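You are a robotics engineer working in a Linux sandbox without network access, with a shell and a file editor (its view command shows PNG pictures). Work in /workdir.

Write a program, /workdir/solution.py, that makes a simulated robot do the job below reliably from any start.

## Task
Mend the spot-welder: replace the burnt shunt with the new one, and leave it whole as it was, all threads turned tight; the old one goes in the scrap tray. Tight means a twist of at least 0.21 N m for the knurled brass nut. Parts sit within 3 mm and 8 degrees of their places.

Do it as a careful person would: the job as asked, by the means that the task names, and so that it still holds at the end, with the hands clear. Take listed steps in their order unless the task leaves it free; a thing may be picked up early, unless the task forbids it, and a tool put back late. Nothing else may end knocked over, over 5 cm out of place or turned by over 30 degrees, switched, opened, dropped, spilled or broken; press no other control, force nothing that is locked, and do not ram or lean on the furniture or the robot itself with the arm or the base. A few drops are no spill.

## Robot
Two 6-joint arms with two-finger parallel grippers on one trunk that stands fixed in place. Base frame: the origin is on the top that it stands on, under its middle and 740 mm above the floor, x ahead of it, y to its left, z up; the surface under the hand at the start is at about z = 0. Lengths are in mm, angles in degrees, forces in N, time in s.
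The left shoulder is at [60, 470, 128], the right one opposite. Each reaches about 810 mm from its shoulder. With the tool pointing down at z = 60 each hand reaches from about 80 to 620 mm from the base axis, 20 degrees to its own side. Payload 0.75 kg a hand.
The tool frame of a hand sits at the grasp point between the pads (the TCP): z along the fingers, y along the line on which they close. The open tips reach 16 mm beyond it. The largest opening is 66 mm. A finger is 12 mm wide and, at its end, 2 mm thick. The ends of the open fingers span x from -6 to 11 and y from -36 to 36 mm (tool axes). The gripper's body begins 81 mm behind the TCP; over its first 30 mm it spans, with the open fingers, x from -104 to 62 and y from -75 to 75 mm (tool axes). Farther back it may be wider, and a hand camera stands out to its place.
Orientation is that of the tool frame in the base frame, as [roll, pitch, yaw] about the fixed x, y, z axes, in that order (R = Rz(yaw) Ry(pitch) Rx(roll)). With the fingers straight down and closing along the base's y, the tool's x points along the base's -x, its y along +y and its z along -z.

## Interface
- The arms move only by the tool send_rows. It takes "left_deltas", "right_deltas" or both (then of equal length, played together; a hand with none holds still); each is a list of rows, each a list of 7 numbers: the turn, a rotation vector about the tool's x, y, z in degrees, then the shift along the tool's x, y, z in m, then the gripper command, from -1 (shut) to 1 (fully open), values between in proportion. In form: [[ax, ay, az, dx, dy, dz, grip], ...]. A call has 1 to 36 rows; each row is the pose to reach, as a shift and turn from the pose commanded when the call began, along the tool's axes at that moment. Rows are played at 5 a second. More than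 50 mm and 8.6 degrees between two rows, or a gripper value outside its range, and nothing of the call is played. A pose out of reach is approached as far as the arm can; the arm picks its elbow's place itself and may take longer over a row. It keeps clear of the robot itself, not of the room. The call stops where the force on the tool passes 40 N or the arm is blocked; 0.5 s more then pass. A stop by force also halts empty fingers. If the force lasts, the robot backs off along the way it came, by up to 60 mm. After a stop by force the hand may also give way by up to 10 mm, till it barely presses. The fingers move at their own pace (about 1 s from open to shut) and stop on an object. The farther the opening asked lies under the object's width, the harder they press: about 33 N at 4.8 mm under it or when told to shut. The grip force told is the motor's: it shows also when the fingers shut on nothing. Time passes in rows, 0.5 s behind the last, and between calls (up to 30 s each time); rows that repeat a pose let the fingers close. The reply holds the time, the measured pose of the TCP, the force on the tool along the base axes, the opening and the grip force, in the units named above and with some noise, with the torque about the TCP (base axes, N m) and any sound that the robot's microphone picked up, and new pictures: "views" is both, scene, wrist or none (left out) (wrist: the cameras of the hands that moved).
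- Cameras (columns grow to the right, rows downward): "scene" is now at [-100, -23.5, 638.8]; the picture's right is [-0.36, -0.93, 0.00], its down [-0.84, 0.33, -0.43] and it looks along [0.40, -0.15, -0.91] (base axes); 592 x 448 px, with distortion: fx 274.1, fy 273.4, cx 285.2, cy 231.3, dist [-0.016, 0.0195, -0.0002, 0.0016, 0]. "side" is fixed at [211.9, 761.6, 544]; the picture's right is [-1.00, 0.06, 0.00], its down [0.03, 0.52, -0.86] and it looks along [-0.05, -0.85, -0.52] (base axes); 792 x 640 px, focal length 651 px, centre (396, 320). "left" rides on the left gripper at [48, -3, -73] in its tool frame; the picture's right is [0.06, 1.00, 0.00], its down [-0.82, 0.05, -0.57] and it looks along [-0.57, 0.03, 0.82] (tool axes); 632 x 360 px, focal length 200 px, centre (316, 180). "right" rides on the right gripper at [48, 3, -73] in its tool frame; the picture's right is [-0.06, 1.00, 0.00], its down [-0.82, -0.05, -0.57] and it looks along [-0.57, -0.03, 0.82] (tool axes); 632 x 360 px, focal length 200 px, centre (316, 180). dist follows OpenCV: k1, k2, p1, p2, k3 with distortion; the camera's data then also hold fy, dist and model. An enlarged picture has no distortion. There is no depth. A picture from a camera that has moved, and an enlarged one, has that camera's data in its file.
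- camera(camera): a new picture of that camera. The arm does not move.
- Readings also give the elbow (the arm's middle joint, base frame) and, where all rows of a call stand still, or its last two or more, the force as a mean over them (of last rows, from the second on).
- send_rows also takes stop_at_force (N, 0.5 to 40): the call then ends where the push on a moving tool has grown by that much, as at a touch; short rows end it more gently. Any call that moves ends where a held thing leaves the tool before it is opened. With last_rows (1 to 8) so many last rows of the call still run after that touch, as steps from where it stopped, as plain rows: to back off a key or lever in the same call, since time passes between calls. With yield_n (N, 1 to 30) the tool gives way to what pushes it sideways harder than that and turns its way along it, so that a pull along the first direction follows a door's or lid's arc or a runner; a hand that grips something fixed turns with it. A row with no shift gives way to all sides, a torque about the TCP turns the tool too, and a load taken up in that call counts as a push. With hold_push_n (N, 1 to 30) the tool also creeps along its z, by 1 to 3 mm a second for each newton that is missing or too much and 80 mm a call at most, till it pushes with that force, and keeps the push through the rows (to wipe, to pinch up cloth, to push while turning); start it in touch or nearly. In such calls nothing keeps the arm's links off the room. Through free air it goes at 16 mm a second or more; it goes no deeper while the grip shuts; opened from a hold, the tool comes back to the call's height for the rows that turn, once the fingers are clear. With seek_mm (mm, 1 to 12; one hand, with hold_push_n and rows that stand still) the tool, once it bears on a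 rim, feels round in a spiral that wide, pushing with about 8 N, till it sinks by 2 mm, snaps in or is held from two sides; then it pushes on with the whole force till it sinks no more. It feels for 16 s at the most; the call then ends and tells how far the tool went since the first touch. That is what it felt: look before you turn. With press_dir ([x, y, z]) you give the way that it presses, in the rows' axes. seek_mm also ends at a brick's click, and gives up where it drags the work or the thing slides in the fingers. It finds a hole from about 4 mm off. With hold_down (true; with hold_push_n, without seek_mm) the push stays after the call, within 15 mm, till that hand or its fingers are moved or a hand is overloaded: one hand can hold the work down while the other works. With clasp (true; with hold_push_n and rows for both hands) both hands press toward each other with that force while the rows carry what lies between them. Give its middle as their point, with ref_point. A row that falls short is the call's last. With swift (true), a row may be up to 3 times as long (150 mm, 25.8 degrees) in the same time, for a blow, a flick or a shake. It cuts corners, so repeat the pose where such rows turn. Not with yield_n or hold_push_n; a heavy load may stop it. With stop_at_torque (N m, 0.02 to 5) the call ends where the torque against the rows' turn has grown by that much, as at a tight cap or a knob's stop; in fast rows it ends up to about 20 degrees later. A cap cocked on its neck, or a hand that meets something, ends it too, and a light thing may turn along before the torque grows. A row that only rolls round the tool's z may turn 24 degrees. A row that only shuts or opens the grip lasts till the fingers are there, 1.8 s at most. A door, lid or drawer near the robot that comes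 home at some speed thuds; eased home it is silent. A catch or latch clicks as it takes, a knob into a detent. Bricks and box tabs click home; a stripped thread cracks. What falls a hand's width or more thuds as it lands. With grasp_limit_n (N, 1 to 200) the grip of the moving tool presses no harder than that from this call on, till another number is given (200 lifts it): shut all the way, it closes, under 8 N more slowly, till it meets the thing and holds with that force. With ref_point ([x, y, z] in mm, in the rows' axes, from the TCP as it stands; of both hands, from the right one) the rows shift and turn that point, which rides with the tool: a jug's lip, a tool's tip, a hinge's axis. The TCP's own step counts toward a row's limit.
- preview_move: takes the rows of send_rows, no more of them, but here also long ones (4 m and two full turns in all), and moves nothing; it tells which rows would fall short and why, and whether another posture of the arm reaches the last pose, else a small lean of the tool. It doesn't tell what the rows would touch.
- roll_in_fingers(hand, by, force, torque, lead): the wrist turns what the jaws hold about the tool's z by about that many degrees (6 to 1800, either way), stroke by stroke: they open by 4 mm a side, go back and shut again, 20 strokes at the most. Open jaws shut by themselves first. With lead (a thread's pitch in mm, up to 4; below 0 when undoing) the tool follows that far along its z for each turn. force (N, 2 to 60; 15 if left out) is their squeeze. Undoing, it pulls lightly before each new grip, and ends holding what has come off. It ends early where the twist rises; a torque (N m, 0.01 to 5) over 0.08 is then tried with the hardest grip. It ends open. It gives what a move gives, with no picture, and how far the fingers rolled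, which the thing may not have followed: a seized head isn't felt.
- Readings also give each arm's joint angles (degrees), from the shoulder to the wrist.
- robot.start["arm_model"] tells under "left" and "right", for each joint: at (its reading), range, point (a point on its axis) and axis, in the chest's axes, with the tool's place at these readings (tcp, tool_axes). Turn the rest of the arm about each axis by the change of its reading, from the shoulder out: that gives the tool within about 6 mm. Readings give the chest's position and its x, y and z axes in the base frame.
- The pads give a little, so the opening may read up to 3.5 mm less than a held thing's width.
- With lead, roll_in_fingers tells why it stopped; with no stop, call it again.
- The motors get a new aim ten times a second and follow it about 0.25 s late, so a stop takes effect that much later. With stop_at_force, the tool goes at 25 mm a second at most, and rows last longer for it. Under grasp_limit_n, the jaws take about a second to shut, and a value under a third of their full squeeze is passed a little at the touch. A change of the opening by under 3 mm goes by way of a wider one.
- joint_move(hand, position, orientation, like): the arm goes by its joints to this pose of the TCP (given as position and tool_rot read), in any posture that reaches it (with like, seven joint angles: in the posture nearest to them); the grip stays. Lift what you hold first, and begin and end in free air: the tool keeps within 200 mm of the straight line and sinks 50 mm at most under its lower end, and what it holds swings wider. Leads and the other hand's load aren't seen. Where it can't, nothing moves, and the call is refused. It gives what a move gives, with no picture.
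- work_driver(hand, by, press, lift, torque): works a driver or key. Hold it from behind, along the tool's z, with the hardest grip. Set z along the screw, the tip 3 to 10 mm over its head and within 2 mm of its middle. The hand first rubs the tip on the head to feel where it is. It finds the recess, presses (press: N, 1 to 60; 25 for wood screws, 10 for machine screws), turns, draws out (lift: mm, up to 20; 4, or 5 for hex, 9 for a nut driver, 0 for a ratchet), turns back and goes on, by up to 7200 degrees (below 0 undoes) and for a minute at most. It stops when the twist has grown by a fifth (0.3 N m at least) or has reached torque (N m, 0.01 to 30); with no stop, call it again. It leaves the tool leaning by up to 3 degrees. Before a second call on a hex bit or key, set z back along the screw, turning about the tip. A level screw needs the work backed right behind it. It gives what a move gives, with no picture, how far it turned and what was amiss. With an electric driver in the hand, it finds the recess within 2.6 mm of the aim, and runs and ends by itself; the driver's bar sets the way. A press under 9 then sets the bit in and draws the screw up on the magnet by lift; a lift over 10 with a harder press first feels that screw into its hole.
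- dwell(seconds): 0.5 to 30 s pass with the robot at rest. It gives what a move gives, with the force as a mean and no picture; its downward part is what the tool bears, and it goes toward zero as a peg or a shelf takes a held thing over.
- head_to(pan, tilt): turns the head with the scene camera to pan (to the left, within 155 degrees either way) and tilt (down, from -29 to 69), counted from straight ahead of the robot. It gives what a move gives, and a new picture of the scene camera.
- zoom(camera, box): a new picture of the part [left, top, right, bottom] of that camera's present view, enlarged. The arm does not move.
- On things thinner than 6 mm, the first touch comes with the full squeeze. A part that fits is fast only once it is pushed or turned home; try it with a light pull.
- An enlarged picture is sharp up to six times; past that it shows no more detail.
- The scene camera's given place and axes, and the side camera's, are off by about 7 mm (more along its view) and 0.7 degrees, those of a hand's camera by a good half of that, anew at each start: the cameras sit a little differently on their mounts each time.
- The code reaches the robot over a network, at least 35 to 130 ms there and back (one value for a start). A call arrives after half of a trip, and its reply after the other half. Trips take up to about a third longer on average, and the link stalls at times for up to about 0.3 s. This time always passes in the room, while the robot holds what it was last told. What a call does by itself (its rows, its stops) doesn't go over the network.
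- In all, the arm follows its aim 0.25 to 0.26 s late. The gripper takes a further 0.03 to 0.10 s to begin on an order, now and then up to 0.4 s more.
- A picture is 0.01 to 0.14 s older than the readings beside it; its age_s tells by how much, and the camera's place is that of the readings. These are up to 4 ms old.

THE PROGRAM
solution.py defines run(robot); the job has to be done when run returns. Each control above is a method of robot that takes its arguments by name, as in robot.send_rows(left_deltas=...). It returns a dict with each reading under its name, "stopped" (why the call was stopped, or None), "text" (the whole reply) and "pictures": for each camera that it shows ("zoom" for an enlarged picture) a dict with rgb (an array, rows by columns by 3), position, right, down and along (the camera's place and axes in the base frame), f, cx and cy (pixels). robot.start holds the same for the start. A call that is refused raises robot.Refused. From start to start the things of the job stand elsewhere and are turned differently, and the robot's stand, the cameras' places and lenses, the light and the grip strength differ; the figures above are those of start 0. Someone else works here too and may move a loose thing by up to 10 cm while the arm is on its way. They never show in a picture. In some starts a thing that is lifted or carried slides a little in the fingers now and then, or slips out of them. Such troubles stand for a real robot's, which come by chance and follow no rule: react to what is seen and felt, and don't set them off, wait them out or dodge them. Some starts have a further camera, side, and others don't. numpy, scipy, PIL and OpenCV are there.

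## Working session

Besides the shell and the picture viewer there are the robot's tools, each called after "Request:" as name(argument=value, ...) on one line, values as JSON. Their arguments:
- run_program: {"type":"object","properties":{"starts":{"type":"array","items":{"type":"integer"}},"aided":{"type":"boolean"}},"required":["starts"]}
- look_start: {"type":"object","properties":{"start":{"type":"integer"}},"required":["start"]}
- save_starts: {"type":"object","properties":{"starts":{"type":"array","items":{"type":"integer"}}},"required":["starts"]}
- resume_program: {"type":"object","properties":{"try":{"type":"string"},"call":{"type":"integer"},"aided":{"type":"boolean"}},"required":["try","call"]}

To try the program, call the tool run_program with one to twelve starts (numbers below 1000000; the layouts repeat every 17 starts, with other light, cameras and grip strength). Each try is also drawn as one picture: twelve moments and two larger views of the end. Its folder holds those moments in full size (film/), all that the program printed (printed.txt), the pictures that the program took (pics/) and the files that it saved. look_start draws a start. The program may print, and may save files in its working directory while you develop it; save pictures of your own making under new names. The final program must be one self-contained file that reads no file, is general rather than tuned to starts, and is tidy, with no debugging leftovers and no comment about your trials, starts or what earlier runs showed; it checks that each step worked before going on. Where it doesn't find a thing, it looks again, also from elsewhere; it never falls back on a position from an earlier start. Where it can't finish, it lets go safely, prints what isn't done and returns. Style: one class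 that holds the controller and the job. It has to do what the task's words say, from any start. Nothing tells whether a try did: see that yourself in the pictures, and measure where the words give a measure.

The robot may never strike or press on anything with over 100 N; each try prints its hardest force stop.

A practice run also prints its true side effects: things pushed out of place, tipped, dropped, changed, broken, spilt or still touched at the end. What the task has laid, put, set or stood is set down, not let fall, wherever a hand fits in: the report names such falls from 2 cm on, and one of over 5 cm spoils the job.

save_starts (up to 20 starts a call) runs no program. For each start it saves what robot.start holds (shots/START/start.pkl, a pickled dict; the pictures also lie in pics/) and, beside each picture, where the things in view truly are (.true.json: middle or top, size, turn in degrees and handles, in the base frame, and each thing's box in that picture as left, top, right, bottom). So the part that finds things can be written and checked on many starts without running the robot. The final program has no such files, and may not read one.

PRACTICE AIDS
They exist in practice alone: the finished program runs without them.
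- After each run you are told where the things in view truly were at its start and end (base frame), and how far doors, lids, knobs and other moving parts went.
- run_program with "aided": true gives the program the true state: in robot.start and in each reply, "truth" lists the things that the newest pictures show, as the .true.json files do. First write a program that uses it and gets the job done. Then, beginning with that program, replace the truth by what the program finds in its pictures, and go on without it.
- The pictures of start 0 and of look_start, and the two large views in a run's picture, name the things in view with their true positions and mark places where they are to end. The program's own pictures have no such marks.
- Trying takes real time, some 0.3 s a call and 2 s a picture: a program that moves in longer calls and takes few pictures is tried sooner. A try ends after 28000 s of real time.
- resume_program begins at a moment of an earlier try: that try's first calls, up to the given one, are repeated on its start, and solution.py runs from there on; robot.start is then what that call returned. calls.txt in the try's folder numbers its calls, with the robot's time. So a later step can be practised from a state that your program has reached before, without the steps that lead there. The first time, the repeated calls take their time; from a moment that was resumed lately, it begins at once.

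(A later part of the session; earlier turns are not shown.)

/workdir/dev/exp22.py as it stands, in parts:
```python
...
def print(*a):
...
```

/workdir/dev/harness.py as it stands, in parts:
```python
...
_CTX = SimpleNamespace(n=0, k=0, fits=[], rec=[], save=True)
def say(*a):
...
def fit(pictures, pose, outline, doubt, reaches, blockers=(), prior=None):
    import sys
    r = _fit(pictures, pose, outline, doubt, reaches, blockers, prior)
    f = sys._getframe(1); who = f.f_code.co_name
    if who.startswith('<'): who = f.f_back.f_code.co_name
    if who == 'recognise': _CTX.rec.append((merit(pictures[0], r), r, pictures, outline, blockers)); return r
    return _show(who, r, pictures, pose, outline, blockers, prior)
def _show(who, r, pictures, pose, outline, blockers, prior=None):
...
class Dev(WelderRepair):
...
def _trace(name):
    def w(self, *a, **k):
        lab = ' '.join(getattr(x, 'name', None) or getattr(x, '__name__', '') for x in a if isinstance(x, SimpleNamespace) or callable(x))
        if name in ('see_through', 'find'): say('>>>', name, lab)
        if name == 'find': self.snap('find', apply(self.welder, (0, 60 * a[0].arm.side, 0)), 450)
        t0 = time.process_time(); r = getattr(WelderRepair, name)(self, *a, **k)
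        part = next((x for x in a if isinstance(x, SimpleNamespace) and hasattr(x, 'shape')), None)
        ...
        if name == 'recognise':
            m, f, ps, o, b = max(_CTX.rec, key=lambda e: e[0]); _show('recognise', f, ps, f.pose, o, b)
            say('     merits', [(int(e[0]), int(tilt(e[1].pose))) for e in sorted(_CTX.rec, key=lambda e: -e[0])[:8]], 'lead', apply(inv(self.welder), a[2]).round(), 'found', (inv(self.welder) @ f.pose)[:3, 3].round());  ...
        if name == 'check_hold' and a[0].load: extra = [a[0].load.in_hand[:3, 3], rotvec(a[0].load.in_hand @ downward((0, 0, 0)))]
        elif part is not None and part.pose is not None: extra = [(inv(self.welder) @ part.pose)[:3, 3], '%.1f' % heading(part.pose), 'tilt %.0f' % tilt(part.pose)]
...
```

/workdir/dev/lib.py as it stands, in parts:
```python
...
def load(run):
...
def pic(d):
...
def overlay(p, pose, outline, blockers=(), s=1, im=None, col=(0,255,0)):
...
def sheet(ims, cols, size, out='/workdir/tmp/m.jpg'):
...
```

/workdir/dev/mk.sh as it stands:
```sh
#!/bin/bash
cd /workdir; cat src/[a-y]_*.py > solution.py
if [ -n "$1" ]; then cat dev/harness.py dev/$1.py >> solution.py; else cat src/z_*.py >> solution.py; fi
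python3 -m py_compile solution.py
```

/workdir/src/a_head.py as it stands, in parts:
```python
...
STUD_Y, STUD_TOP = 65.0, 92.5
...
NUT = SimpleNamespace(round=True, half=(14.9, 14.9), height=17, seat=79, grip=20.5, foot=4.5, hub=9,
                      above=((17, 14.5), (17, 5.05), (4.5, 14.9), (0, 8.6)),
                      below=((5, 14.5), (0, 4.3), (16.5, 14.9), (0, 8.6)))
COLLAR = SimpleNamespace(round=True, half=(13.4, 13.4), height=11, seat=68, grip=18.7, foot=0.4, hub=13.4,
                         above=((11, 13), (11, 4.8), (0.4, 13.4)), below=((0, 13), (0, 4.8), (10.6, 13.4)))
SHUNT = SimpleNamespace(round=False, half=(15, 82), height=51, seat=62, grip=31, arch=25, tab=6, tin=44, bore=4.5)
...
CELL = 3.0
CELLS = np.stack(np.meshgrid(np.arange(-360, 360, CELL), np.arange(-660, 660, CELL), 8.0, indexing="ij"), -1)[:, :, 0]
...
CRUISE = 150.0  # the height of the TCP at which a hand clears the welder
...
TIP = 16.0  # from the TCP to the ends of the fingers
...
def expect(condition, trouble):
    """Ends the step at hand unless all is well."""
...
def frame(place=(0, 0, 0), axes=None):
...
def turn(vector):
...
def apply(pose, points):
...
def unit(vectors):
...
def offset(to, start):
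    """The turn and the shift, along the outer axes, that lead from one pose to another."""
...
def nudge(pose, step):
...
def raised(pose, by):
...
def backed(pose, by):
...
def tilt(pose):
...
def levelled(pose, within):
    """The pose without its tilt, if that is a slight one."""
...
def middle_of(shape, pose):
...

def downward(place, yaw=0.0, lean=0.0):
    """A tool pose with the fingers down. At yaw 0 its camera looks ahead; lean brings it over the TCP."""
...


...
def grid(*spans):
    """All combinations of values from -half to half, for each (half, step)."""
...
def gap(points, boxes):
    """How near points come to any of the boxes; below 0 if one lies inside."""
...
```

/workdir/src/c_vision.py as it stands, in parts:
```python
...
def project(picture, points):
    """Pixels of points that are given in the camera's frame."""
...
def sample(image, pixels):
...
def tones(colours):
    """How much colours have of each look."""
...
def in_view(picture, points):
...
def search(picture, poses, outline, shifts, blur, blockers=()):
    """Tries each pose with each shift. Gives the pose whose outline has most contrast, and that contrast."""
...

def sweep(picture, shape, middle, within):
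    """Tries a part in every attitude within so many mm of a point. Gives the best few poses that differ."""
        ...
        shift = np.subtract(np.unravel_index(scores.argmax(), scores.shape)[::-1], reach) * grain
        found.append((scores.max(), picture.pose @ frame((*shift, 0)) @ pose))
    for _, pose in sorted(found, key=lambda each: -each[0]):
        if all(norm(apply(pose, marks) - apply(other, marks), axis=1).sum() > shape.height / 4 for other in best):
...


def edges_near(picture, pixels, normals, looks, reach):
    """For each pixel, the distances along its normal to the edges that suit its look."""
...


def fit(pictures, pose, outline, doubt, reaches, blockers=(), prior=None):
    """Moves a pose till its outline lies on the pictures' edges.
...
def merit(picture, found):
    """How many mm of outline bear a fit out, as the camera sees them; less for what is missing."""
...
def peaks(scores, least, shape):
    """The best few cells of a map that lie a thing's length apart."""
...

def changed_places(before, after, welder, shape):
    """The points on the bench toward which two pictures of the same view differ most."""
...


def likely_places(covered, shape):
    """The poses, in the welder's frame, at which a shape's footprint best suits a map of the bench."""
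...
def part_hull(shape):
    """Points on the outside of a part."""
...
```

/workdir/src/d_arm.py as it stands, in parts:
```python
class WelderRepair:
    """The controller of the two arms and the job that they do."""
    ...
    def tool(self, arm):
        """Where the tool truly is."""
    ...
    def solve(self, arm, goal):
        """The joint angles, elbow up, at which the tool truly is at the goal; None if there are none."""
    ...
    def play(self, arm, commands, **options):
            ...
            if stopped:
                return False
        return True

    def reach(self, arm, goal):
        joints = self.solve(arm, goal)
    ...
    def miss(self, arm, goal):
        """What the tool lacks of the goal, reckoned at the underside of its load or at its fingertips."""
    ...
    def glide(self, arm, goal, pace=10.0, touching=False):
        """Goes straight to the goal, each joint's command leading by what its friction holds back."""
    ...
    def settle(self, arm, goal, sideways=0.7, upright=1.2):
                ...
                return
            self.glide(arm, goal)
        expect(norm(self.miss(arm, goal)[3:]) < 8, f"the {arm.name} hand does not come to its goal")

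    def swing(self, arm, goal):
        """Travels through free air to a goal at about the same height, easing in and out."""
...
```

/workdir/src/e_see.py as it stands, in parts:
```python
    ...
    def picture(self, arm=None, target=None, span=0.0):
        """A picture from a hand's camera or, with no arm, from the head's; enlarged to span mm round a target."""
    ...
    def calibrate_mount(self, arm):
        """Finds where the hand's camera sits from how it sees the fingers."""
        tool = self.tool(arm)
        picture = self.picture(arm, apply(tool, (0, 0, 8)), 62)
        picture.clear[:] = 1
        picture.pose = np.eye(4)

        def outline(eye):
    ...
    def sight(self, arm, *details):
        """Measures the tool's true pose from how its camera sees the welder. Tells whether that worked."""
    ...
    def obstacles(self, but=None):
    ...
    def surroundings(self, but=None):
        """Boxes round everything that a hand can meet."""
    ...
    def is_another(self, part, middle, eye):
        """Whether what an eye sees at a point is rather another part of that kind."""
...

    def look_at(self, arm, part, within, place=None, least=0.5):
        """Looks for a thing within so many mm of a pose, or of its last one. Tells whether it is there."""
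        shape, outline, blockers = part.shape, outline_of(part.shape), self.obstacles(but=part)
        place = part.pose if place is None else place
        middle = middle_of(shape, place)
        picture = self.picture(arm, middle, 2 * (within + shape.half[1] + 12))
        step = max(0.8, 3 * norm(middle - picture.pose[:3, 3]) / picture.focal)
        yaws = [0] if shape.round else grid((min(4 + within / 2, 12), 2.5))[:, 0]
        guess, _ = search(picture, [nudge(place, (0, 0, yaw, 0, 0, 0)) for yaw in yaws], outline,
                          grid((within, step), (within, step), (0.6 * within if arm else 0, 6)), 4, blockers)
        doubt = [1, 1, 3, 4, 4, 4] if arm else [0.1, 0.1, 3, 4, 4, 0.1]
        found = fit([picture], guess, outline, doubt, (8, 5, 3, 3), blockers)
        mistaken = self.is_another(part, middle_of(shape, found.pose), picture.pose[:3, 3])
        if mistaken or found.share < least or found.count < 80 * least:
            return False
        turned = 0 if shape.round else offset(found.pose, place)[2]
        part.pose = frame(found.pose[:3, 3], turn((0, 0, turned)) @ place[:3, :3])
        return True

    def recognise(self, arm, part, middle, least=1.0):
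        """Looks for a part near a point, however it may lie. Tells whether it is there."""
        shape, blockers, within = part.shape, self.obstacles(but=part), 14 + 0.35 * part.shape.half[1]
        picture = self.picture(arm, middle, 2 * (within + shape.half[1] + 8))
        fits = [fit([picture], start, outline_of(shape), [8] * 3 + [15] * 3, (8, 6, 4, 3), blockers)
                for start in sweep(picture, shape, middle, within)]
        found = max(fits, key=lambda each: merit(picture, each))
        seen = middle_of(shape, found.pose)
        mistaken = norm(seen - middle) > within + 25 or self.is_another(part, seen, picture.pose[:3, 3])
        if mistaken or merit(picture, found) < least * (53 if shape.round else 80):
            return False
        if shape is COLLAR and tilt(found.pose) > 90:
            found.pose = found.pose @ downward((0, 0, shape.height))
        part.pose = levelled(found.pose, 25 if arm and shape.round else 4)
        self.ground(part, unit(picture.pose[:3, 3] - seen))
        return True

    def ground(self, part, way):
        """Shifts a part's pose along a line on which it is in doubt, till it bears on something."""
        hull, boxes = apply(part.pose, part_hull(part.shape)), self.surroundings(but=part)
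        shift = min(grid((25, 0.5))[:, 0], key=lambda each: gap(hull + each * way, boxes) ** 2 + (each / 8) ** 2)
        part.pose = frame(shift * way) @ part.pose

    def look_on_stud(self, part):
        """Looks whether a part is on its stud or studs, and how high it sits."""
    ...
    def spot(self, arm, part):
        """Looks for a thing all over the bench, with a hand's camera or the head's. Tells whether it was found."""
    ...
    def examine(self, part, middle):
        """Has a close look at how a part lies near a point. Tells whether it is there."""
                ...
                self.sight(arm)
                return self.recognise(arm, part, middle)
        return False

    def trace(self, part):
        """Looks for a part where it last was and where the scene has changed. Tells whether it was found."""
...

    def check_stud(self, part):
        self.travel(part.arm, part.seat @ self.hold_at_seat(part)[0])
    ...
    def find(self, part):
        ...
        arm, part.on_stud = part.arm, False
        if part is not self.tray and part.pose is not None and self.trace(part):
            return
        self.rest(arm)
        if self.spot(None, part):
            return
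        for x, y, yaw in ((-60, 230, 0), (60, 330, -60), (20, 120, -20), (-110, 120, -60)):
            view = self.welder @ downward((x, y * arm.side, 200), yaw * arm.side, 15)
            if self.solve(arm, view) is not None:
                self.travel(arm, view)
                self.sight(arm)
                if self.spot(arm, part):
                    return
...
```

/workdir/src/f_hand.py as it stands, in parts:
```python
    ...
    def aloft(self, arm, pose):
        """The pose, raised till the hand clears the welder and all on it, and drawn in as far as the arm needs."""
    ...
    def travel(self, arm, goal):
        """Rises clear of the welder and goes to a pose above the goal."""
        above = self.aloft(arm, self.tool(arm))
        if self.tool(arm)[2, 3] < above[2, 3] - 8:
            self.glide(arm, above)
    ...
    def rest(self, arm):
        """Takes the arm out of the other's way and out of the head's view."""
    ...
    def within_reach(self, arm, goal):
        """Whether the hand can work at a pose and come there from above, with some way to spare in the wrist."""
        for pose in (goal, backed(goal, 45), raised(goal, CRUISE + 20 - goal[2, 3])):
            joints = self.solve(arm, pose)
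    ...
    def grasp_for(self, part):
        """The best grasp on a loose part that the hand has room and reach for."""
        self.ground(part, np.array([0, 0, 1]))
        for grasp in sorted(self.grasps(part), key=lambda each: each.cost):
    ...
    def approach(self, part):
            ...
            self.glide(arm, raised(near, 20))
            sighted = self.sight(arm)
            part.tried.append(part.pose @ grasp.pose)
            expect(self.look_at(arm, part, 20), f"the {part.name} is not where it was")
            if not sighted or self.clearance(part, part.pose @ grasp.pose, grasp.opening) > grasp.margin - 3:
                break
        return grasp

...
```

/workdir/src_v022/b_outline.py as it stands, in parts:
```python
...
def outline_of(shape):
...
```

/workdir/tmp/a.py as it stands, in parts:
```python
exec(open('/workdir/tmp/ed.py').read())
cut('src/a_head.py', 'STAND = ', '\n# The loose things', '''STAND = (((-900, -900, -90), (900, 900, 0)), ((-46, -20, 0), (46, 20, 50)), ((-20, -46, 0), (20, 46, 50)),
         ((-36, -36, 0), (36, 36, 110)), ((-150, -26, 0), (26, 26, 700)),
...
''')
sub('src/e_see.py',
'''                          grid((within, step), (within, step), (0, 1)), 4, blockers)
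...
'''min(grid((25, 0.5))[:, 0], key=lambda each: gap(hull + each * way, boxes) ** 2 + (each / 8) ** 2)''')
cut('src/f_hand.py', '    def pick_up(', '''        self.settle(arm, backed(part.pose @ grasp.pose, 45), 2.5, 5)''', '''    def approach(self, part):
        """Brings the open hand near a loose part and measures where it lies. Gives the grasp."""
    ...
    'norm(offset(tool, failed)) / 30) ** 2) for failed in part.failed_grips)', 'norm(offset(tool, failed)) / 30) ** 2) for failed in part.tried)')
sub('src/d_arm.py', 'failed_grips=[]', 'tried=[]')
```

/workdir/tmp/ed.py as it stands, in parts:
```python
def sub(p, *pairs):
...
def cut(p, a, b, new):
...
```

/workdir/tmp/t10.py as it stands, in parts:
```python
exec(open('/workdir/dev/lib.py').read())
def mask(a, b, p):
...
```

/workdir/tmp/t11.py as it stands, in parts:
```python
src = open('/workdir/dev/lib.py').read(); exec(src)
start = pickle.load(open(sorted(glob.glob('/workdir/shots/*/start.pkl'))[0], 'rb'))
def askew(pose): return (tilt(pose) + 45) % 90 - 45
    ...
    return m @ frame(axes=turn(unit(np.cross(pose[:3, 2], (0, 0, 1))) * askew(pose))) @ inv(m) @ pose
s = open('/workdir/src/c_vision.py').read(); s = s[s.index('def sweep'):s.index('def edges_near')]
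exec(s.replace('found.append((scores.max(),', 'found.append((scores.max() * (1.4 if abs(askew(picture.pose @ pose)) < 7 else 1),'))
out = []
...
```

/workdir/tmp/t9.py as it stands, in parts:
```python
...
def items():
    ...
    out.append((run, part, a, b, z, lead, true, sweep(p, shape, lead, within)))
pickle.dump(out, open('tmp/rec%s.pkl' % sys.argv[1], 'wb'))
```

```bash
cd /workdir && cp -r src src_v023 && cat > tmp/t12.py <<'EOF'
src = open('/workdir/dev/lib.py').read(); exec(src)
start = pickle.load(open(sorted(glob.glob('/workdir/shots/*/start.pkl'))[0], 'rb'))
def askew(pose): return (tilt(pose) + 45) % 90 - 45
def steadied(shape, pose):
    m = frame(middle_of(shape, pose))
    return m @ frame(axes=turn(unit(np.cross(pose[:3, 2], (0, 0, 1))) * askew(pose))) @ inv(m) @ pose
def mask(a, b, p):
    change = cv2.GaussianBlur((tones(b.image) - tones(a.image))[..., :3], (0, 0), 0.7)
    change = cv2.dilate(norm(change - np.median(change, (0, 1)), axis=-1), np.ones((3, 3)))
    px = (np.indices(p.clear.shape)[::-1].transpose(1, 2, 0) - p.centre) * b.focal / p.focal + b.centre
    return (sample(change, px) > 0.15).astype(np.uint8)
s = open('/workdir/src/c_vision.py').read(); s = s[s.index('def sweep'):s.index('def edges_near')]
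exec(s.replace('found.append((scores.max(),', 'found.append((scores.max() * (1.4 if abs(askew(picture.pose @ pose)) < 7 else 1),'))
out = []
for run, part, a, b, z, lead, true, starts in pickle.load(open('tmp/rec%s.pkl' % sys.argv[1], 'rb')):
    if 'shunt' in part: continue
    p = pic(z); w = WelderRepair(SimpleNamespace(start=start)); w.welder = p.welder
    for q, (name, pose, _) in zip(w.parts, p.parts): q.pose = pose
    q = [q for q in w.parts if q.name == part][0]; shape = q.shape; blockers = w.obstacles(but=q); eye = p.pose[:3, 3]
    rows = []; m = mask(pic(a), pic(b), p)
    tt = min([o for o in p.truth if 'centre' in o], key=lambda o: norm(o['centre'] - true))['tilt']
    def add(f, steady):
        if w.is_another(q, middle_of(shape, f.pose), eye) or norm(middle_of(shape, f.pose) - lead) > 44: return
        u = project(p, apply(inv(p.pose), f.points)).astype(int); ch = m[u[:, 1].clip(0, m.shape[0] - 1), u[:, 0].clip(0, m.shape[1] - 1)].mean() if len(u) else 0
        d = norm(middle_of(shape, f.pose) - true)
        ok = d < 8 and min(abs(tilt(f.pose) - tt), abs(180 - tilt(f.pose) - tt) if shape is COLLAR else 99) < 8
        rows.append(dict(m=merit(p, f), share=f.share, ch=ch, steady=steady, tilt=tilt(f.pose), d=d, ok=ok, pose=f.pose))
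    for s in sweep(p, shape, lead, 19):
        f = fit([p], s, outline_of(shape), [8] * 3 + [15] * 3, (8, 6, 4, 3), blockers); add(f, False)
        if abs(askew(f.pose)) < 12:
            q.pose = steadied(shape, f.pose); w.ground(q, unit(eye - s[:3, 3]))
            add(fit([p], q.pose, outline_of(shape), [0.3, 0.3, 8, 4, 4, 1], (8, 6, 4, 3), blockers), True)
    out.append(dict(run=run, part=part, n=b['n'], near=norm(lead - true) < 20, tt=tt, rows=rows, z=z['n']))
pickle.dump(out, open('tmp/ringfits%s.pkl' % sys.argv[1], 'wb'))
EOF
time (OMP_NUM_THREADS=1 python3 tmp/t12.py 0 & OMP_NUM_THREADS=1 python3 tmp/t12.py 1; wait)
cat > tmp/t13.py <<'EOF'
import pickle, collections, numpy as np
D = pickle.load(open('tmp/ringfits0.pkl','rb')) + pickle.load(open('tmp/ringfits1.pkl','rb'))
C = collections.defaultdict(list)
for d in D: C[d['run'][-3:], d['part'], d['n']].append(d)
print(len(C), 'cases')
def ev(name, f):
    T, M, F = [], [], []
    for k, ds in C.items():
        rows = [r for d in ds for r in d['rows']]
        if not rows: continue
        r = max(rows, key=f)
        if r['ok']: T.append(int(f(r)))
        else: M.append('%s%s:%d t%d(true %d, %dmm, best ok %d)' % (k[0], k[1].split()[1][0], f(r), r['tilt'], ds[0]['tt'], r['d'], max([f(x) for x in rows if x['ok']] + [0])))
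        F.append(int(max([f(x) for x in rows if x['d'] > 25] + [0])))
    print(name, len(T), sorted(T)[:8], 'false', sorted(F)[-8:]); print('    ', *M)
for flat, rim in ((1.5, 1.5), (1.1, 1.5), (1.1, 1.8)):
    for e in (0, 0.5):
      for c in (0, 1):
        ev(f'{flat} {rim} {e} {c}', lambda r: r['m'] * r['share'] ** e * r['ch'] ** c * (1 if not r['steady'] else rim if abs(r['tilt'] - 90) < 20 else flat))
EOF
python3 tmp/t13.py
```

```text
66 cases
1.5 1.5 0 0 55 [79, 84, 86, 98, 106, 109, 109, 117] false [69, 69, 72, 74, 78, 86, 99, 150]
     125c:69 t70(true 158, 9mm, best ok 0) 127n:25 t138(true 0, 24mm, best ok 0) 123n:111 t53(true 0, 10mm, best ok 0) 124n:99 t90(true 90, 143mm, best ok 79) 124n:91 t179(true 90, 6mm, best ok 85) 124c:49 t89(true 0, 519mm, best ok 0) 128n:121 t179(true 0, 11mm, best ok 103) 128n:121 t179(true 90, 11mm, best ok 111) 128c:150 t0(true 0, 191mm, best ok 0) 129n:108 t66(true 0, 5mm, best ok 0)
1.5 1.5 0 1 56 [79, 79, 84, 86, 98, 100, 106, 109] false [48, 50, 56, 61, 61, 69, 79, 150]
     125c:64 t68(true 158, 6mm, best ok 0) 127n:14 t138(true 0, 24mm, best ok 0) 123n:102 t53(true 0, 10mm, best ok 0) 124n:91 t179(true 90, 6mm, best ok 85) 124c:29 t90(true 0, 502mm, best ok 0) 128n:121 t179(true 0, 11mm, best ok 103) 128n:121 t179(true 90, 11mm, best ok 111) 128c:150 t0(true 0, 191mm, best ok 0) 129n:93 t66(true 0, 5mm, best ok 0)
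1.5 1.5 0.5 0 56 [59, 80, 81, 82, 86, 89, 89, 92] false [54, 59, 64, 64, 65, 72, 81, 131]
     125c:52 t70(true 158, 9mm, best ok 0) 127n:23 t138(true 0, 24mm, best ok 0) 123n:96 t53(true 0, 10mm, best ok 0) 124n:81 t58(true 90, 141mm, best ok 54) 124n:72 t63(true 90, 218mm, best ok 59) 124c:42 t89(true 0, 519mm, best ok 0) 128n:85 t179(true 0, 11mm, best ok 81) 128c:131 t0(true 0, 191mm, best ok 0) 129n:95 t66(true 0, 5mm, best ok 0)
1.5 1.5 0.5 1 57 [54, 59, 79, 80, 81, 82, 89, 89] false [31, 41, 43, 44, 46, 59, 64, 131]
     125c:48 t68(true 158, 6mm, best ok 0) 127n:13 t138(true 0, 24mm, best ok 0) 123n:89 t53(true 0, 10mm, best ok 0) 124n:61 t86(true 90, 13mm, best ok 59) 124c:23 t90(true 0, 502mm, best ok 0) 128n:85 t179(true 0, 11mm, best ok 81) 128c:131 t0(true 0, 191mm, best ok 0) 129n:82 t66(true 0, 5mm, best ok 0)
1.1 1.5 0 0 58 [79, 84, 85, 86, 98, 103, 106, 106] false [69, 69, 72, 74, 78, 86, 99, 112]
     125c:69 t70(true 158, 9mm, best ok 0) 127n:25 t138(true 0, 24mm, best ok 0) 123n:111 t53(true 0, 10mm, best ok 0) 124n:99 t90(true 90, 143mm, best ok 79) 124c:49 t89(true 0, 519mm, best ok 0) 128c:112 t16(true 0, 190mm, best ok 0) 129n:108 t66(true 0, 5mm, best ok 0)
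1.1 1.5 0 1 59 [79, 79, 84, 85, 86, 98, 100, 103] false [48, 50, 56, 61, 61, 69, 79, 112]
     125c:64 t68(true 158, 6mm, best ok 0) 127n:14 t138(true 0, 24mm, best ok 0) 123n:102 t53(true 0, 10mm, best ok 0) 124c:29 t90(true 0, 502mm, best ok 0) 128c:112 t16(true 0, 190mm, best ok 0) 129n:93 t66(true 0, 5mm, best ok 0)
1.1 1.5 0.5 0 57 [59, 80, 81, 81, 82, 86, 89, 89] false [54, 59, 64, 64, 65, 72, 81, 110]
     125c:52 t70(true 158, 9mm, best ok 0) 127n:23 t138(true 0, 24mm, best ok 0) 123n:96 t53(true 0, 10mm, best ok 0) 124n:81 t58(true 90, 141mm, best ok 54) 124n:72 t63(true 90, 218mm, best ok 59) 124c:42 t89(true 0, 519mm, best ok 0) 128c:110 t16(true 0, 190mm, best ok 0) 129n:95 t66(true 0, 5mm, best ok 0)
1.1 1.5 0.5 1 58 [54, 59, 79, 80, 81, 81, 82, 89] false [31, 41, 43, 44, 46, 59, 64, 110]
     125c:48 t68(true 158, 6mm, best ok 0) 127n:13 t138(true 0, 24mm, best ok 0) 123n:89 t53(true 0, 10mm, best ok 0) 124n:61 t86(true 90, 13mm, best ok 59) 124c:23 t90(true 0, 502mm, best ok 0) 128c:110 t16(true 0, 190mm, best ok 0) 129n:82 t66(true 0, 5mm, best ok 0)
1.1 1.8 0 0 58 [95, 101, 102, 103, 106, 118, 120, 124] false [82, 83, 83, 84, 86, 103, 112, 119]
     125c:69 t70(true 158, 9mm, best ok 0) 127n:25 t138(true 0, 24mm, best ok 0) 123n:111 t53(true 0, 10mm, best ok 0) 124n:119 t90(true 90, 143mm, best ok 95) 124c:59 t89(true 0, 519mm, best ok 0) 128c:112 t16(true 0, 190mm, best ok 0) 129n:108 t66(true 0, 5mm, best ok 0)
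1.1 1.8 0 1 59 [95, 95, 101, 102, 103, 106, 118, 120] false [52, 53, 56, 61, 73, 83, 95, 112]
     125c:64 t68(true 158, 6mm, best ok 0) 127n:14 t138(true 0, 24mm, best ok 0) 123n:102 t53(true 0, 10mm, best ok 0) 124c:35 t90(true 0, 502mm, best ok 0) 128c:112 t16(true 0, 190mm, best ok 0) 129n:93 t66(true 0, 5mm, best ok 0)
1.1 1.8 0.5 0 57 [71, 90, 97, 97, 98, 99, 104, 107] false [64, 64, 65, 70, 72, 77, 81, 110]
     125c:52 t70(true 158, 9mm, best ok 0) 127n:23 t138(true 0, 24mm, best ok 0) 123n:96 t53(true 0, 10mm, best ok 0) 124n:81 t58(true 90, 141mm, best ok 65) 124n:72 t63(true 90, 218mm, best ok 71) 124c:50 t89(true 0, 519mm, best ok 0) 128c:110 t16(true 0, 190mm, best ok 0) 129n:95 t66(true 0, 5mm, best ok 0)
1.1 1.8 0.5 1 59 [65, 71, 71, 90, 95, 97, 97, 98] false [31, 43, 44, 46, 49, 70, 77, 110]
     125c:48 t68(true 158, 6mm, best ok 0) 127n:13 t138(true 0, 24mm, best ok 0) 123n:89 t53(true 0, 10mm, best ok 0) 124c:27 t90(true 0, 502mm, best ok 0) 128c:110 t16(true 0, 190mm, best ok 0) 129n:82 t66(true 0, 5mm, best ok 0)
real	1m32.866s
user	2m56.057s
sys	0m2.044s
```

```bash
cd /workdir && cat > tmp/t14.py <<'EOF'
exec(open('/workdir/dev/lib.py').read())
import collections
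D = pickle.load(open('tmp/ringfits0.pkl','rb')) + pickle.load(open('tmp/ringfits1.pkl','rb'))
C = collections.defaultdict(list)
for d in D: C[d['run'], d['part'], d['n']].append(d)
f = lambda r: r['m'] * r['ch'] * (1 if not r['steady'] else 1.6 if abs(r['tilt'] - 90) < 20 else 1.1)
R = {}
for i in '01':
    for run, part, a, b, z, lead, true, starts in pickle.load(open('tmp/rec%s.pkl' % i, 'rb')): R[run, z['n']] = z, lead, true
ims = []
for k, ds in C.items():
    rows = [(r, d) for d in ds for r in d['rows']]
    if not rows: continue
    r, d = max(rows, key=lambda e: f(e[0]))
    if r['ok']: continue
    shape = NUT if 'nut' in k[1] else COLLAR
    z, lead, true = R[d['run'], d['z']]; p = pic(z)
    ims.append((overlay(p, r['pose'], outline_of(shape)), '%s %s %s true %s' % (k[0][-3:], k[1], [x['near'] * 1 for x in ds], apply(inv(p.welder), true).round())))
sheet(ims, 4, (370, 280))
EOF
python3 tmp/t14.py
```

```text
(no output)
```

View /workdir/tmp/m.jpg

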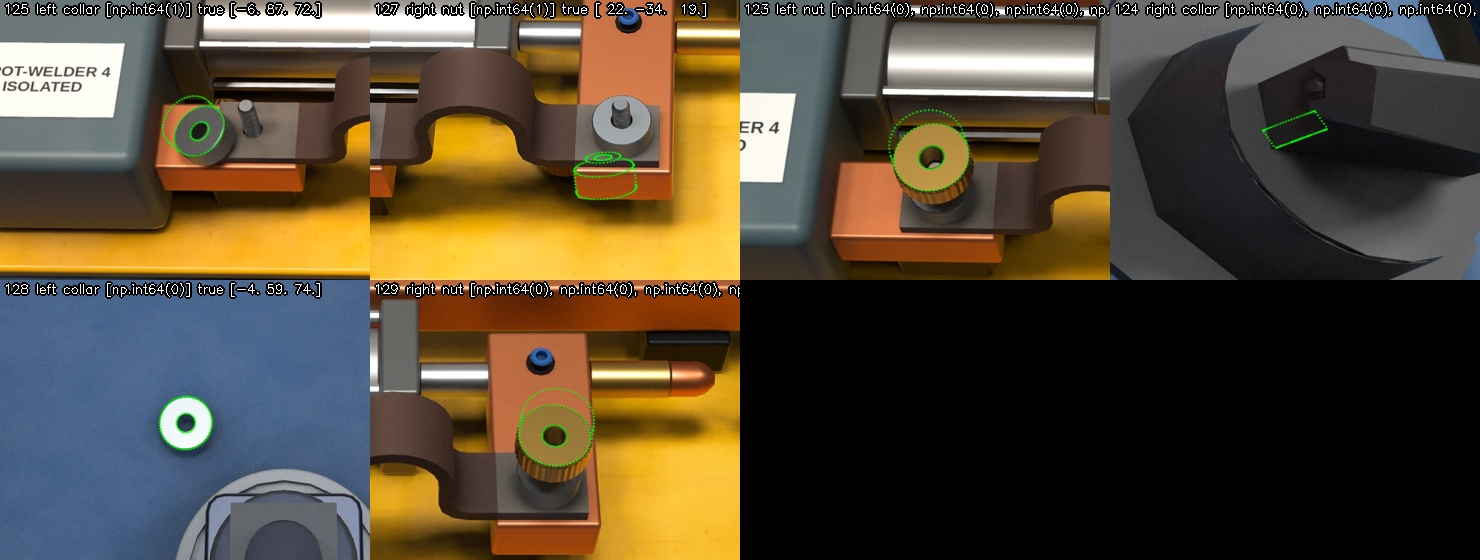

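```bash
cd /workdir && cat > tmp/e1.py <<'EOF'
exec(open('/workdir/tmp/ed.py').read())
sub('src/a_head.py', '''def downward(place''', '''def wobble(pose):
    """How far a ring is tilted from lying on a face or standing on its rim."""
    return (tilt(pose) + 45) % 90 - 45


def steadied(shape, pose):
    """The pose of a ring without its wobble."""
    middle = frame(middle_of(shape, pose))
    return middle @ frame(axes=turn(unit(np.cross(pose[:3, 2], (0, 0, 1))) * wobble(pose))) @ inv(middle) @ pose


def downward(place''')
sub('src/c_vision.py', '''        found.append((scores.max(), picture.pose @ frame((*shift, 0)) @ pose))
''', '''        pose = picture.pose @ frame((*shift, 0)) @ pose
        found.append((scores.max() * (1.4 if shape.round and abs(wobble(pose)) < 7 else 1), pose))
''')
cut('src/c_vision.py', 'def changed_places', 'def likely_places', '''def change_toward(before, after, points):
    """How much two pictures of the same view differ toward each of some points, from 0 to 1."""
    local = apply(inv(after.pose), points)
    change = cv2.GaussianBlur((tones(after.image) - tones(before.image))[..., :3], (0, 0), 1)
    change = norm(sample(change - np.median(change[::8, ::8], (0, 1)), project(after, local)), axis=-1)
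    return np.tanh(change / 0.25) ** 2 * in_view(after, local)


''')
cut('src/e_see.py', '    def look_at(', '    def look_on_stud', '''    def look_at(self, arm, part, within, place=None, least=0.5):
        """Looks for a thing within so many mm of a pose, or of its last one. Tells whether it is there."""
        shape, outline, blockers = part.shape, outline_of(part.shape), self.obstacles(but=part)
        place = part.pose if place is None else place
        middle, edgewise = middle_of(shape, place), shape.round and 30 < tilt(place) < 150
        least, depth = (0.3, 1) if edgewise else (least, 4)
        picture = self.picture(arm, middle, 2 * (within + shape.half[1] + 12))
        step = max(0.8, 3 * norm(middle - picture.pose[:3, 3]) / picture.focal)
        yaws = [0] if shape.round else grid((min(4 + within / 2, 12), 2.5))[:, 0]
        shifts = grid((within, step), (within, step), (0.15 * depth * within if arm else 0, 6))
        guess, _ = search(picture, [nudge(place, (0, 0, yaw, 0, 0, 0)) for yaw in yaws], outline, shifts, 4, blockers)
        doubt = [1, 1, 3, 4, 4, depth] if arm else [0.1, 0.1, 3, 4, 4, 0.1]
        found = fit([picture], guess, outline, doubt, (8, 5, 3, 3), blockers)
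        mistaken = self.is_another(part, middle_of(shape, found.pose), picture.pose[:3, 3])
        if mistaken or found.share < least or found.count < 80 * least:
            return False
        turned = offset(found.pose, place)[2] if edgewise or not shape.round else 0
        part.pose = frame(found.pose[:3, 3], turn((0, 0, turned)) @ place[:3, :3])
        return True

    def guesses(self, arm, part, middle):
        """Fits of a part near a point, however it may lie, each with its merit; more for a pose that is steady."""
        shape, outline, blockers = part.shape, outline_of(part.shape), self.obstacles(but=part)
        within = 14 + 0.35 * shape.half[1]
        picture = self.picture(arm, middle, 2 * (within + shape.half[1] + 8))
        eye = picture.pose[:3, 3]
        for start in sweep(picture, shape, middle, within):
            free = fit([picture], start, outline, [8] * 3 + [15] * 3, (8, 6, 4, 3), blockers)
            fits = [(free, 1.0)]
            if shape.round and abs(wobble(free.pose)) < 12:
                start = self.grounded(part, steadied(shape, free.pose), unit(eye - middle))
                steady = fit([picture], start, outline, [0.3, 0.3, 8, 4, 4, 1], (8, 6, 4, 3), blockers)
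                fits.append((steady, 1.6 if 45 < tilt(start) < 135 else 1.1))
            for found, favour in fits:
                found.middle, found.eye = middle_of(shape, found.pose), eye
                found.merit = favour * merit(picture, found)
                if norm(found.middle - middle) < within + 25 and not self.is_another(part, found.middle, eye):
                    yield found

    def recognise(self, part, guesses):
        """Takes the best guess at a part's pose, if any is good enough; rather one where no grip has failed yet."""
        def rank(found):
            return found.merit * 0.75 ** sum(norm(failed[:3, 3] - found.middle) < 30 for failed in part.tried)

        shape = part.shape
        found = max((each for each in guesses if each.merit > (60 if shape.round else 250)), key=rank, default=None)
        if found is None:
            return False
        if shape is COLLAR and tilt(found.pose) > 90:
            found.pose = found.pose @ downward((0, 0, shape.height))
        from_above = shape.round and norm(found.eye - found.middle) < 300
        part.pose = self.grounded(part, levelled(found.pose, 25 if from_above else 4), unit(found.eye - found.middle))
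        return True

    def grounded(self, part, pose, way):
        """A part's pose, shifted along a line on which it is in doubt till the part bears on something."""
        hull, boxes = apply(pose, part_hull(part.shape)), self.surroundings(but=part)
        shift = min(grid((25, 0.5))[:, 0], key=lambda each: gap(hull + each * way, boxes) ** 2 + (each / 8) ** 2)
        return frame(shift * way) @ pose

''')
sub('src/e_see.py', 'return self.recognise(arm, part, middle)', 'return self.recognise(part, self.guesses(arm, part, middle))')
cut('src/e_see.py', '    def trace(', '    def check_stud', '''    def leads(self, part, scene):
        """The points at which a part may be: where it last was, on its stud, and where the scene has changed."""
        shape, eye, bench = part.shape, scene.pose[:3, 3], apply(self.welder, CELLS)
        change = change_toward(self.scene_before, scene, bench) * (abs(bench[..., 1]) < 540)
        points = [middle_of(shape, part.pose), middle_of(shape, raised(part.seat, 5))]
        for cell in peaks(cv2.GaussianBlur(change, (0, 0), 0.45 * shape.half[1] / CELL), 0.08, shape):
            ray = (eye - bench[cell]) / (eye - bench[cell])[2]
            points += [bench[cell] + ray * (floor + shape.height / 2 - bench[cell][2]) for floor in (4, SHUNT.seat + 4)]
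        boxes = self.surroundings(but=part)
        return [point for point in points
                if gap([point], boxes) < shape.height + 8 and not self.is_another(part, point, eye)]

    def trace(self, part, scene, leads):
        """Follows up the leads to a part with the head's camera. Tells whether it was found."""
        guesses = [found for lead in leads for found in self.guesses(None, part, lead) if found.count]
        for found in guesses:
            if all(norm(found.middle - middle_of(part.shape, pose)) > 12 for pose in (part.pose, part.seat)):
                found.merit *= np.mean(change_toward(self.scene_before, scene, found.points[None]) > 0.1)
        seen = self.recognise(part, guesses)
        if not seen or (norm((part.pose - part.seat)[:2, 3]) < 8 and tilt(part.pose) < 15):
            seen = self.check_stud(part) or seen
        return seen

''')
sub('src/e_see.py', '''        if part is not self.tray and part.pose is not None and self.trace(part):
            return
        self.rest(arm)
        if self.spot(None, part):
            return
''', '''        self.rest(arm)
        scene = self.picture()
        leads = [] if part is self.tray or part.pose is None else self.leads(part, scene)
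        if leads and self.trace(part, scene, leads):
            return
        self.rest(arm)
        if self.spot(None, part) or any(self.examine(part, lead) for lead in leads):
            return
''')
sub('src/d_arm.py', '''            self.glide(arm, goal)
        expect(norm(self.miss''', '''            self.glide(arm, goal)
            if norm(self.miss(arm, goal)[3:]) > max(3.0, norm(miss[3:]) - 0.5):
                break
        expect(norm(self.miss''')
sub('src/f_hand.py', '''        above = self.aloft(arm, self.tool(arm))
        if self.tool''', '''        tool = self.tool(arm)
        if tool[2, 3] < STUD_TOP + TIP and tilt(tool) < 170 and self.solve(arm, backed(tool, 25)) is not None:
            self.glide(arm, backed(tool, 25))
        above = self.aloft(arm, self.tool(arm))
        if self.tool''', '"""Rises clear of the welder and goes', '"""Backs out, rises clear of the welder and goes',
'''        for pose in (goal, backed(goal, 45), raised(goal, CRUISE + 20 - goal[2, 3])):''', '''        near = backed(goal, 45)
        for pose in (goal, near, raised(goal, CRUISE + 20 - goal[2, 3])):''',
'''                return False
        return True

    def clearance''', '''                return False
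        return all(self.solve(arm, pose) is not None for pose in (raised(near, 20), self.aloft(arm, near)))

    def clearance''',
'self.ground(part, np.array([0, 0, 1]))', 'part.pose = self.grounded(part, part.pose, np.array([0, 0, 1]))',
'''            sighted = self.sight(arm)
            part.tried.append(part.pose @ grasp.pose)
            expect(self.look_at(arm, part, 20), f"the {part.name} is not where it was")
            if not sighted or self.clearance(part, part.pose @ grasp.pose, grasp.opening) > grasp.margin - 3:
                break
''', '''            sighted, seen = self.sight(arm), self.look_at(arm, part, 20)
            goal = part.pose @ grasp.pose
            if not (sighted and seen) or self.clearance(part, goal, grasp.opening) > grasp.margin - 3:
                break
        part.tried.append(goal)
        expect(seen, f"the {part.name} is not where it was")
''')
sub('dev/harness.py', '''    if who == 'recognise': _CTX.rec.append((merit(pictures[0], r), r, pictures, outline, blockers)); return r''',
 '''    if who == 'guesses': r.dev = pictures, outline, blockers; _CTX.rec.append(r); return r''')
cut('dev/harness.py', "            m, f, ps, o, b = max(", "        if name == 'check_hold' and", '''            rs = sorted((e for e in _CTX.rec if hasattr(e, 'merit')), key=lambda e: -e.merit); _CTX.rec = []
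            if rs: f = rs[0]; _show('recognise', f, f.dev[0], f.pose, *f.dev[1:])
            say('     merits', *['%d t%d %s' % (e.merit, tilt(e.pose), apply(inv(self.welder), e.middle).astype(int)) for e in rs[:4]])
''')
EOF
python3 tmp/e1.py && cat > tmp/t15.py <<'EOF'
exec(open('/workdir/dev/lib.py').read())
import time
start = pickle.load(open(sorted(glob.glob('/workdir/shots/*/start.pkl'))[0], 'rb'))
import collections
C = collections.defaultdict(list)
for e in pickle.load(open('tmp/rec%s.pkl' % sys.argv[1], 'rb')): C[e[0], e[1], e[3]['n']].append(e)
for k, es in C.items():
    run, part, a, b, z, lead, true, starts = es[0]
    p = pic(z); w = WelderRepair(SimpleNamespace(start=start)); w.welder = p.welder
    for q, (name, pose, _) in zip(w.parts, p.parts): q.pose = pose; q.seat = w.welder @ frame((0, STUD_Y * q.arm.side * q.shape.round, q.shape.seat))
    q = [q for q in w.parts if q.name == part][0]; shape = q.shape
    if q is w.spare: w.burnt.pose = None
    q.pose = frame((0, 0, 900))
    w.scene_before = pic(a); w.check_stud = lambda part: False
    w.picture = lambda arm, mid, span: pic([e for e in es if e[5] is mid][0][4])
    t0 = time.time(); G = []
    g = w.guesses; w.guesses = lambda *a: (G.append(f) or f for f in g(*a))
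    ok = w.trace(q, pic(b), [e[5] for e in es])
    tt = min([o for o in p.truth if 'centre' in o], key=lambda o: norm(o['centre'] - true))['tilt']
    d = norm(middle_of(shape, q.pose) - true)
    good = ok and d < (8 if shape.round else 22) and min(abs(tilt(q.pose) - tt), abs(180 - tilt(q.pose) - tt) if shape is COLLAR else 99) < 8
    print('ok ' if good else 'BAD' if ok else 'none', run[-3:], part, 't%d/%d d%d' % (tilt(q.pose), tt, d), 'm %d' % max([f.merit for f in G] + [0]), 'false %d' % max([f.merit for f in G if norm(f.middle - true) > 30] + [0]), 'lead %d' % min(norm(e[5] - true) for e in es), '%.0fs' % (time.time() - t0))
EOF
time (OMP_NUM_THREADS=1 python3 tmp/t15.py 0 > tmp/o0.txt & OMP_NUM_THREADS=1 python3 tmp/t15.py 1 > tmp/o1.txt; wait); cat tmp/o0.txt tmp/o1.txt | grep -v '^ok'; cat tmp/o0.txt tmp/o1.txt | grep '^ok' | grep shunt | awk '{printf "%s/%s/%s ", $8,$10,$13}'; echo;  cat tmp/o0.txt tmp/o1.txt | grep '^ok' | grep -v shunt | awk '{printf "%s/%s ", $8,$10}'
```

```text
BAD 125 left collar t70/158 d7 m 66 false 0 lead 6 0s
none 127 right nut t0/0 d937 m 11 false 0 lead 6 1s
BAD 123 left nut t30/0 d22 m 94 false 42 lead 31 2s
BAD 123 right nut t89/90 d10 m 77 false 38 lead 35 2s
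none 123 burnt shunt t0/90 d913 m 18 false 18 lead 153 14s
none 123 burnt shunt t0/90 d913 m 10 false 10 lead 173 11s
none 124 right nut t0/180 d910 m 3 false 3 lead 74 2s
none 124 right collar t0/0 d864 m 27 false 27 lead 440 12s
BAD 128 left nut t90/0 d319 m 110 false 110 lead 151 8s
none 128 right nut t0/90 d914 m 13 false 13 lead 151 4s
BAD 128 left collar t16/0 d190 m 112 false 112 lead 188 2s
none 128 burnt shunt t0/0 d877 m 77 false 35 lead 24 14s
none 128 burnt shunt t0/0 d877 m 24 false 24 lead 76 13s
none 129 right nut t0/0 d858 m 21 false 21 lead 104 5s
none 129 burnt shunt t0/0 d877 m 154 false 154 lead 70 14s
none 129 new shunt t0/0 d1022 m 9 false 9 lead 351 14s
none 129 new shunt t0/0 d1022 m 33 false 33 lead 306 14s
none 129 new shunt t0/0 d1022 m 7 false 7 lead 310 14s
none 120 new shunt t0/53 d937 m 77 false 45 lead 6 12s
none 125 left nut t0/82 d922 m 59 false 59 lead 6 1s
none 128 burnt shunt t0/51 d897 m 244 false 89 lead 6 13s
none 130 new shunt t0/0 d1050 m 57 false 57 lead 6 15s
none 123 left nut t0/0 d836 m 9 false 9 lead 100 1s
none 123 left collar t0/180 d853 m 26 false 26 lead 75 1s
none 123 burnt shunt t0/90 d913 m 85 false 85 lead 117 13s
none 123 burnt shunt t0/90 d913 m 51 false 51 lead 175 14s
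none 123 burnt shunt t0/90 d913 m 10 false 10 lead 175 14s
BAD 124 left nut t89/0 d266 m 85 false 85 lead 149 6s
none 124 right collar t0/0 d864 m 23 false 23 lead 393 11s
BAD 124 left collar t89/90 d52 m 85 false 85 lead 54 8s
none 128 burnt shunt t0/0 d877 m 106 false 106 lead 62 14s
none 128 burnt shunt t0/0 d877 m 23 false 23 lead 55 15s
none 128 burnt shunt t0/0 d877 m 22 false 22 lead 82 14s
BAD 129 right nut t66/0 d4 m 90 false 32 lead 29 6s
BAD 129 burnt shunt t17/0 d32 m 555 false 555 lead 19 13s
none 129 new shunt t0/0 d1022 m 30 false 30 lead 319 13s
none 129 new shunt t0/0 d1022 m 27 false 27 lead 298 13s
543/343/14s 441/0/14s 310/207/15s 399/143/11s 610/247/8s 530/0/12s 335/159/9s 578/359/9s 447/370/10s 257/113/9s 612/417/14s 573/338/14s 560/233/12s 561/332/10s 436/0/11s 419/20/9s 558/121/13s 609/333/11s 306/165/12s 585/197/12s 
171/0 142/0 163/0 128/0 142/0 174/0 107/0 170/0 151/0 172/0 176/0 132/0 101/0 174/0 145/0 129/0 139/0 134/0 171/0 151/0 173/0 133/0 87/63 173/0 91/0 92/22 90/0 120/48 123/20 196/0 113/0 113/45 131/0 175/0 140/0 147/0 150/0 178/0 135/0 191/0 148/0 135/0 180/0 151/0 127/0 183/0 104/0 85/0 115/0 178/0 158/0 138/47 194/0 90/19 171/0 85/68 84/49 112/5 135/17 126/12 157/0 116/0 110/10 171/0 131/0 
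real	6m38.464s
user	11m56.202s
sys	0m16.337s
```

```bash
cd /workdir && sed -i 's/(60 if shape.round else 250)/(60 if shape.round else 200)/' src/e_see.py && dev/mk.sh job && cat tmp/sm.py tmp/lg.sh
```

```text
import sys, re
run, a, b = sys.argv[1], int(sys.argv[2]), int(sys.argv[3]); pat = sys.argv[4] if len(sys.argv) > 4 else 'NOTHING'
truth = None; fit = mer = ''
for l in open(f'/workdir/runs/{run}/out.txt'):
    l = l.rstrip(); n = int(l[1:l.index(']')])
    if ' truth ' in l and 'tray' not in l: truth = l.split('truth ')[1]
    if ' fit ' in l: fit = re.search(r'fit (\d+) \S+ share (\S+ \d+)', l).expand(r'#\1 \2')
    if ' merits ' in l: mer = 'm' + re.search(r'\((\d+),', l).group(1)
    if not a <= n <= b: continue
    l = re.sub(r'(left|right) (?=(left|right|burnt|new))', '', l).replace('=== ', '').replace('PRINT !!! Starting the step over, as', 'RETRY')
    l = re.sub(r'(\d)\.\d*(?=[ \]])', r'\1', l) if 'grasp_for' in l or 'recognise' in l or 'look_' in l or 'free_pl' in l else l
    if '>>> find' in l: print(l, '|', truth or 'same'); truth = None
    elif '>>>' in l or 'RETRY' in l or 'FAILED' in l or 'PRINT' in l: print(l[:150])
    elif '] recognise' in l: print(l, mer, fit)
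    elif 'look_at ' in l and ' fit ' not in l and 'tray' not in l: print(l, fit)
    elif '] grasp_for' in l: print('  grasp', l.split('proper ')[1])
    elif '] free_place' in l and 'tilt 0' not in l: print(l)
    elif re.search(pat, l): print(l[:170], *([fit] if 'merits' in l else []))
#!/bin/bash
# lg.sh RUN FROM TO [exclude-regex]
cat /workdir/runs/$1/out.txt | awk -F'[][]' -v a=$2 -v b=$3 '$2>=a && $2<=b' | grep -v -E "${4:-NOTHING}" | sed -e 's/ sd \[.*//' -e 's/stops so far.*N//' -e 's/  t [0-9.]*//' | cut -c1-${W:-200}
```

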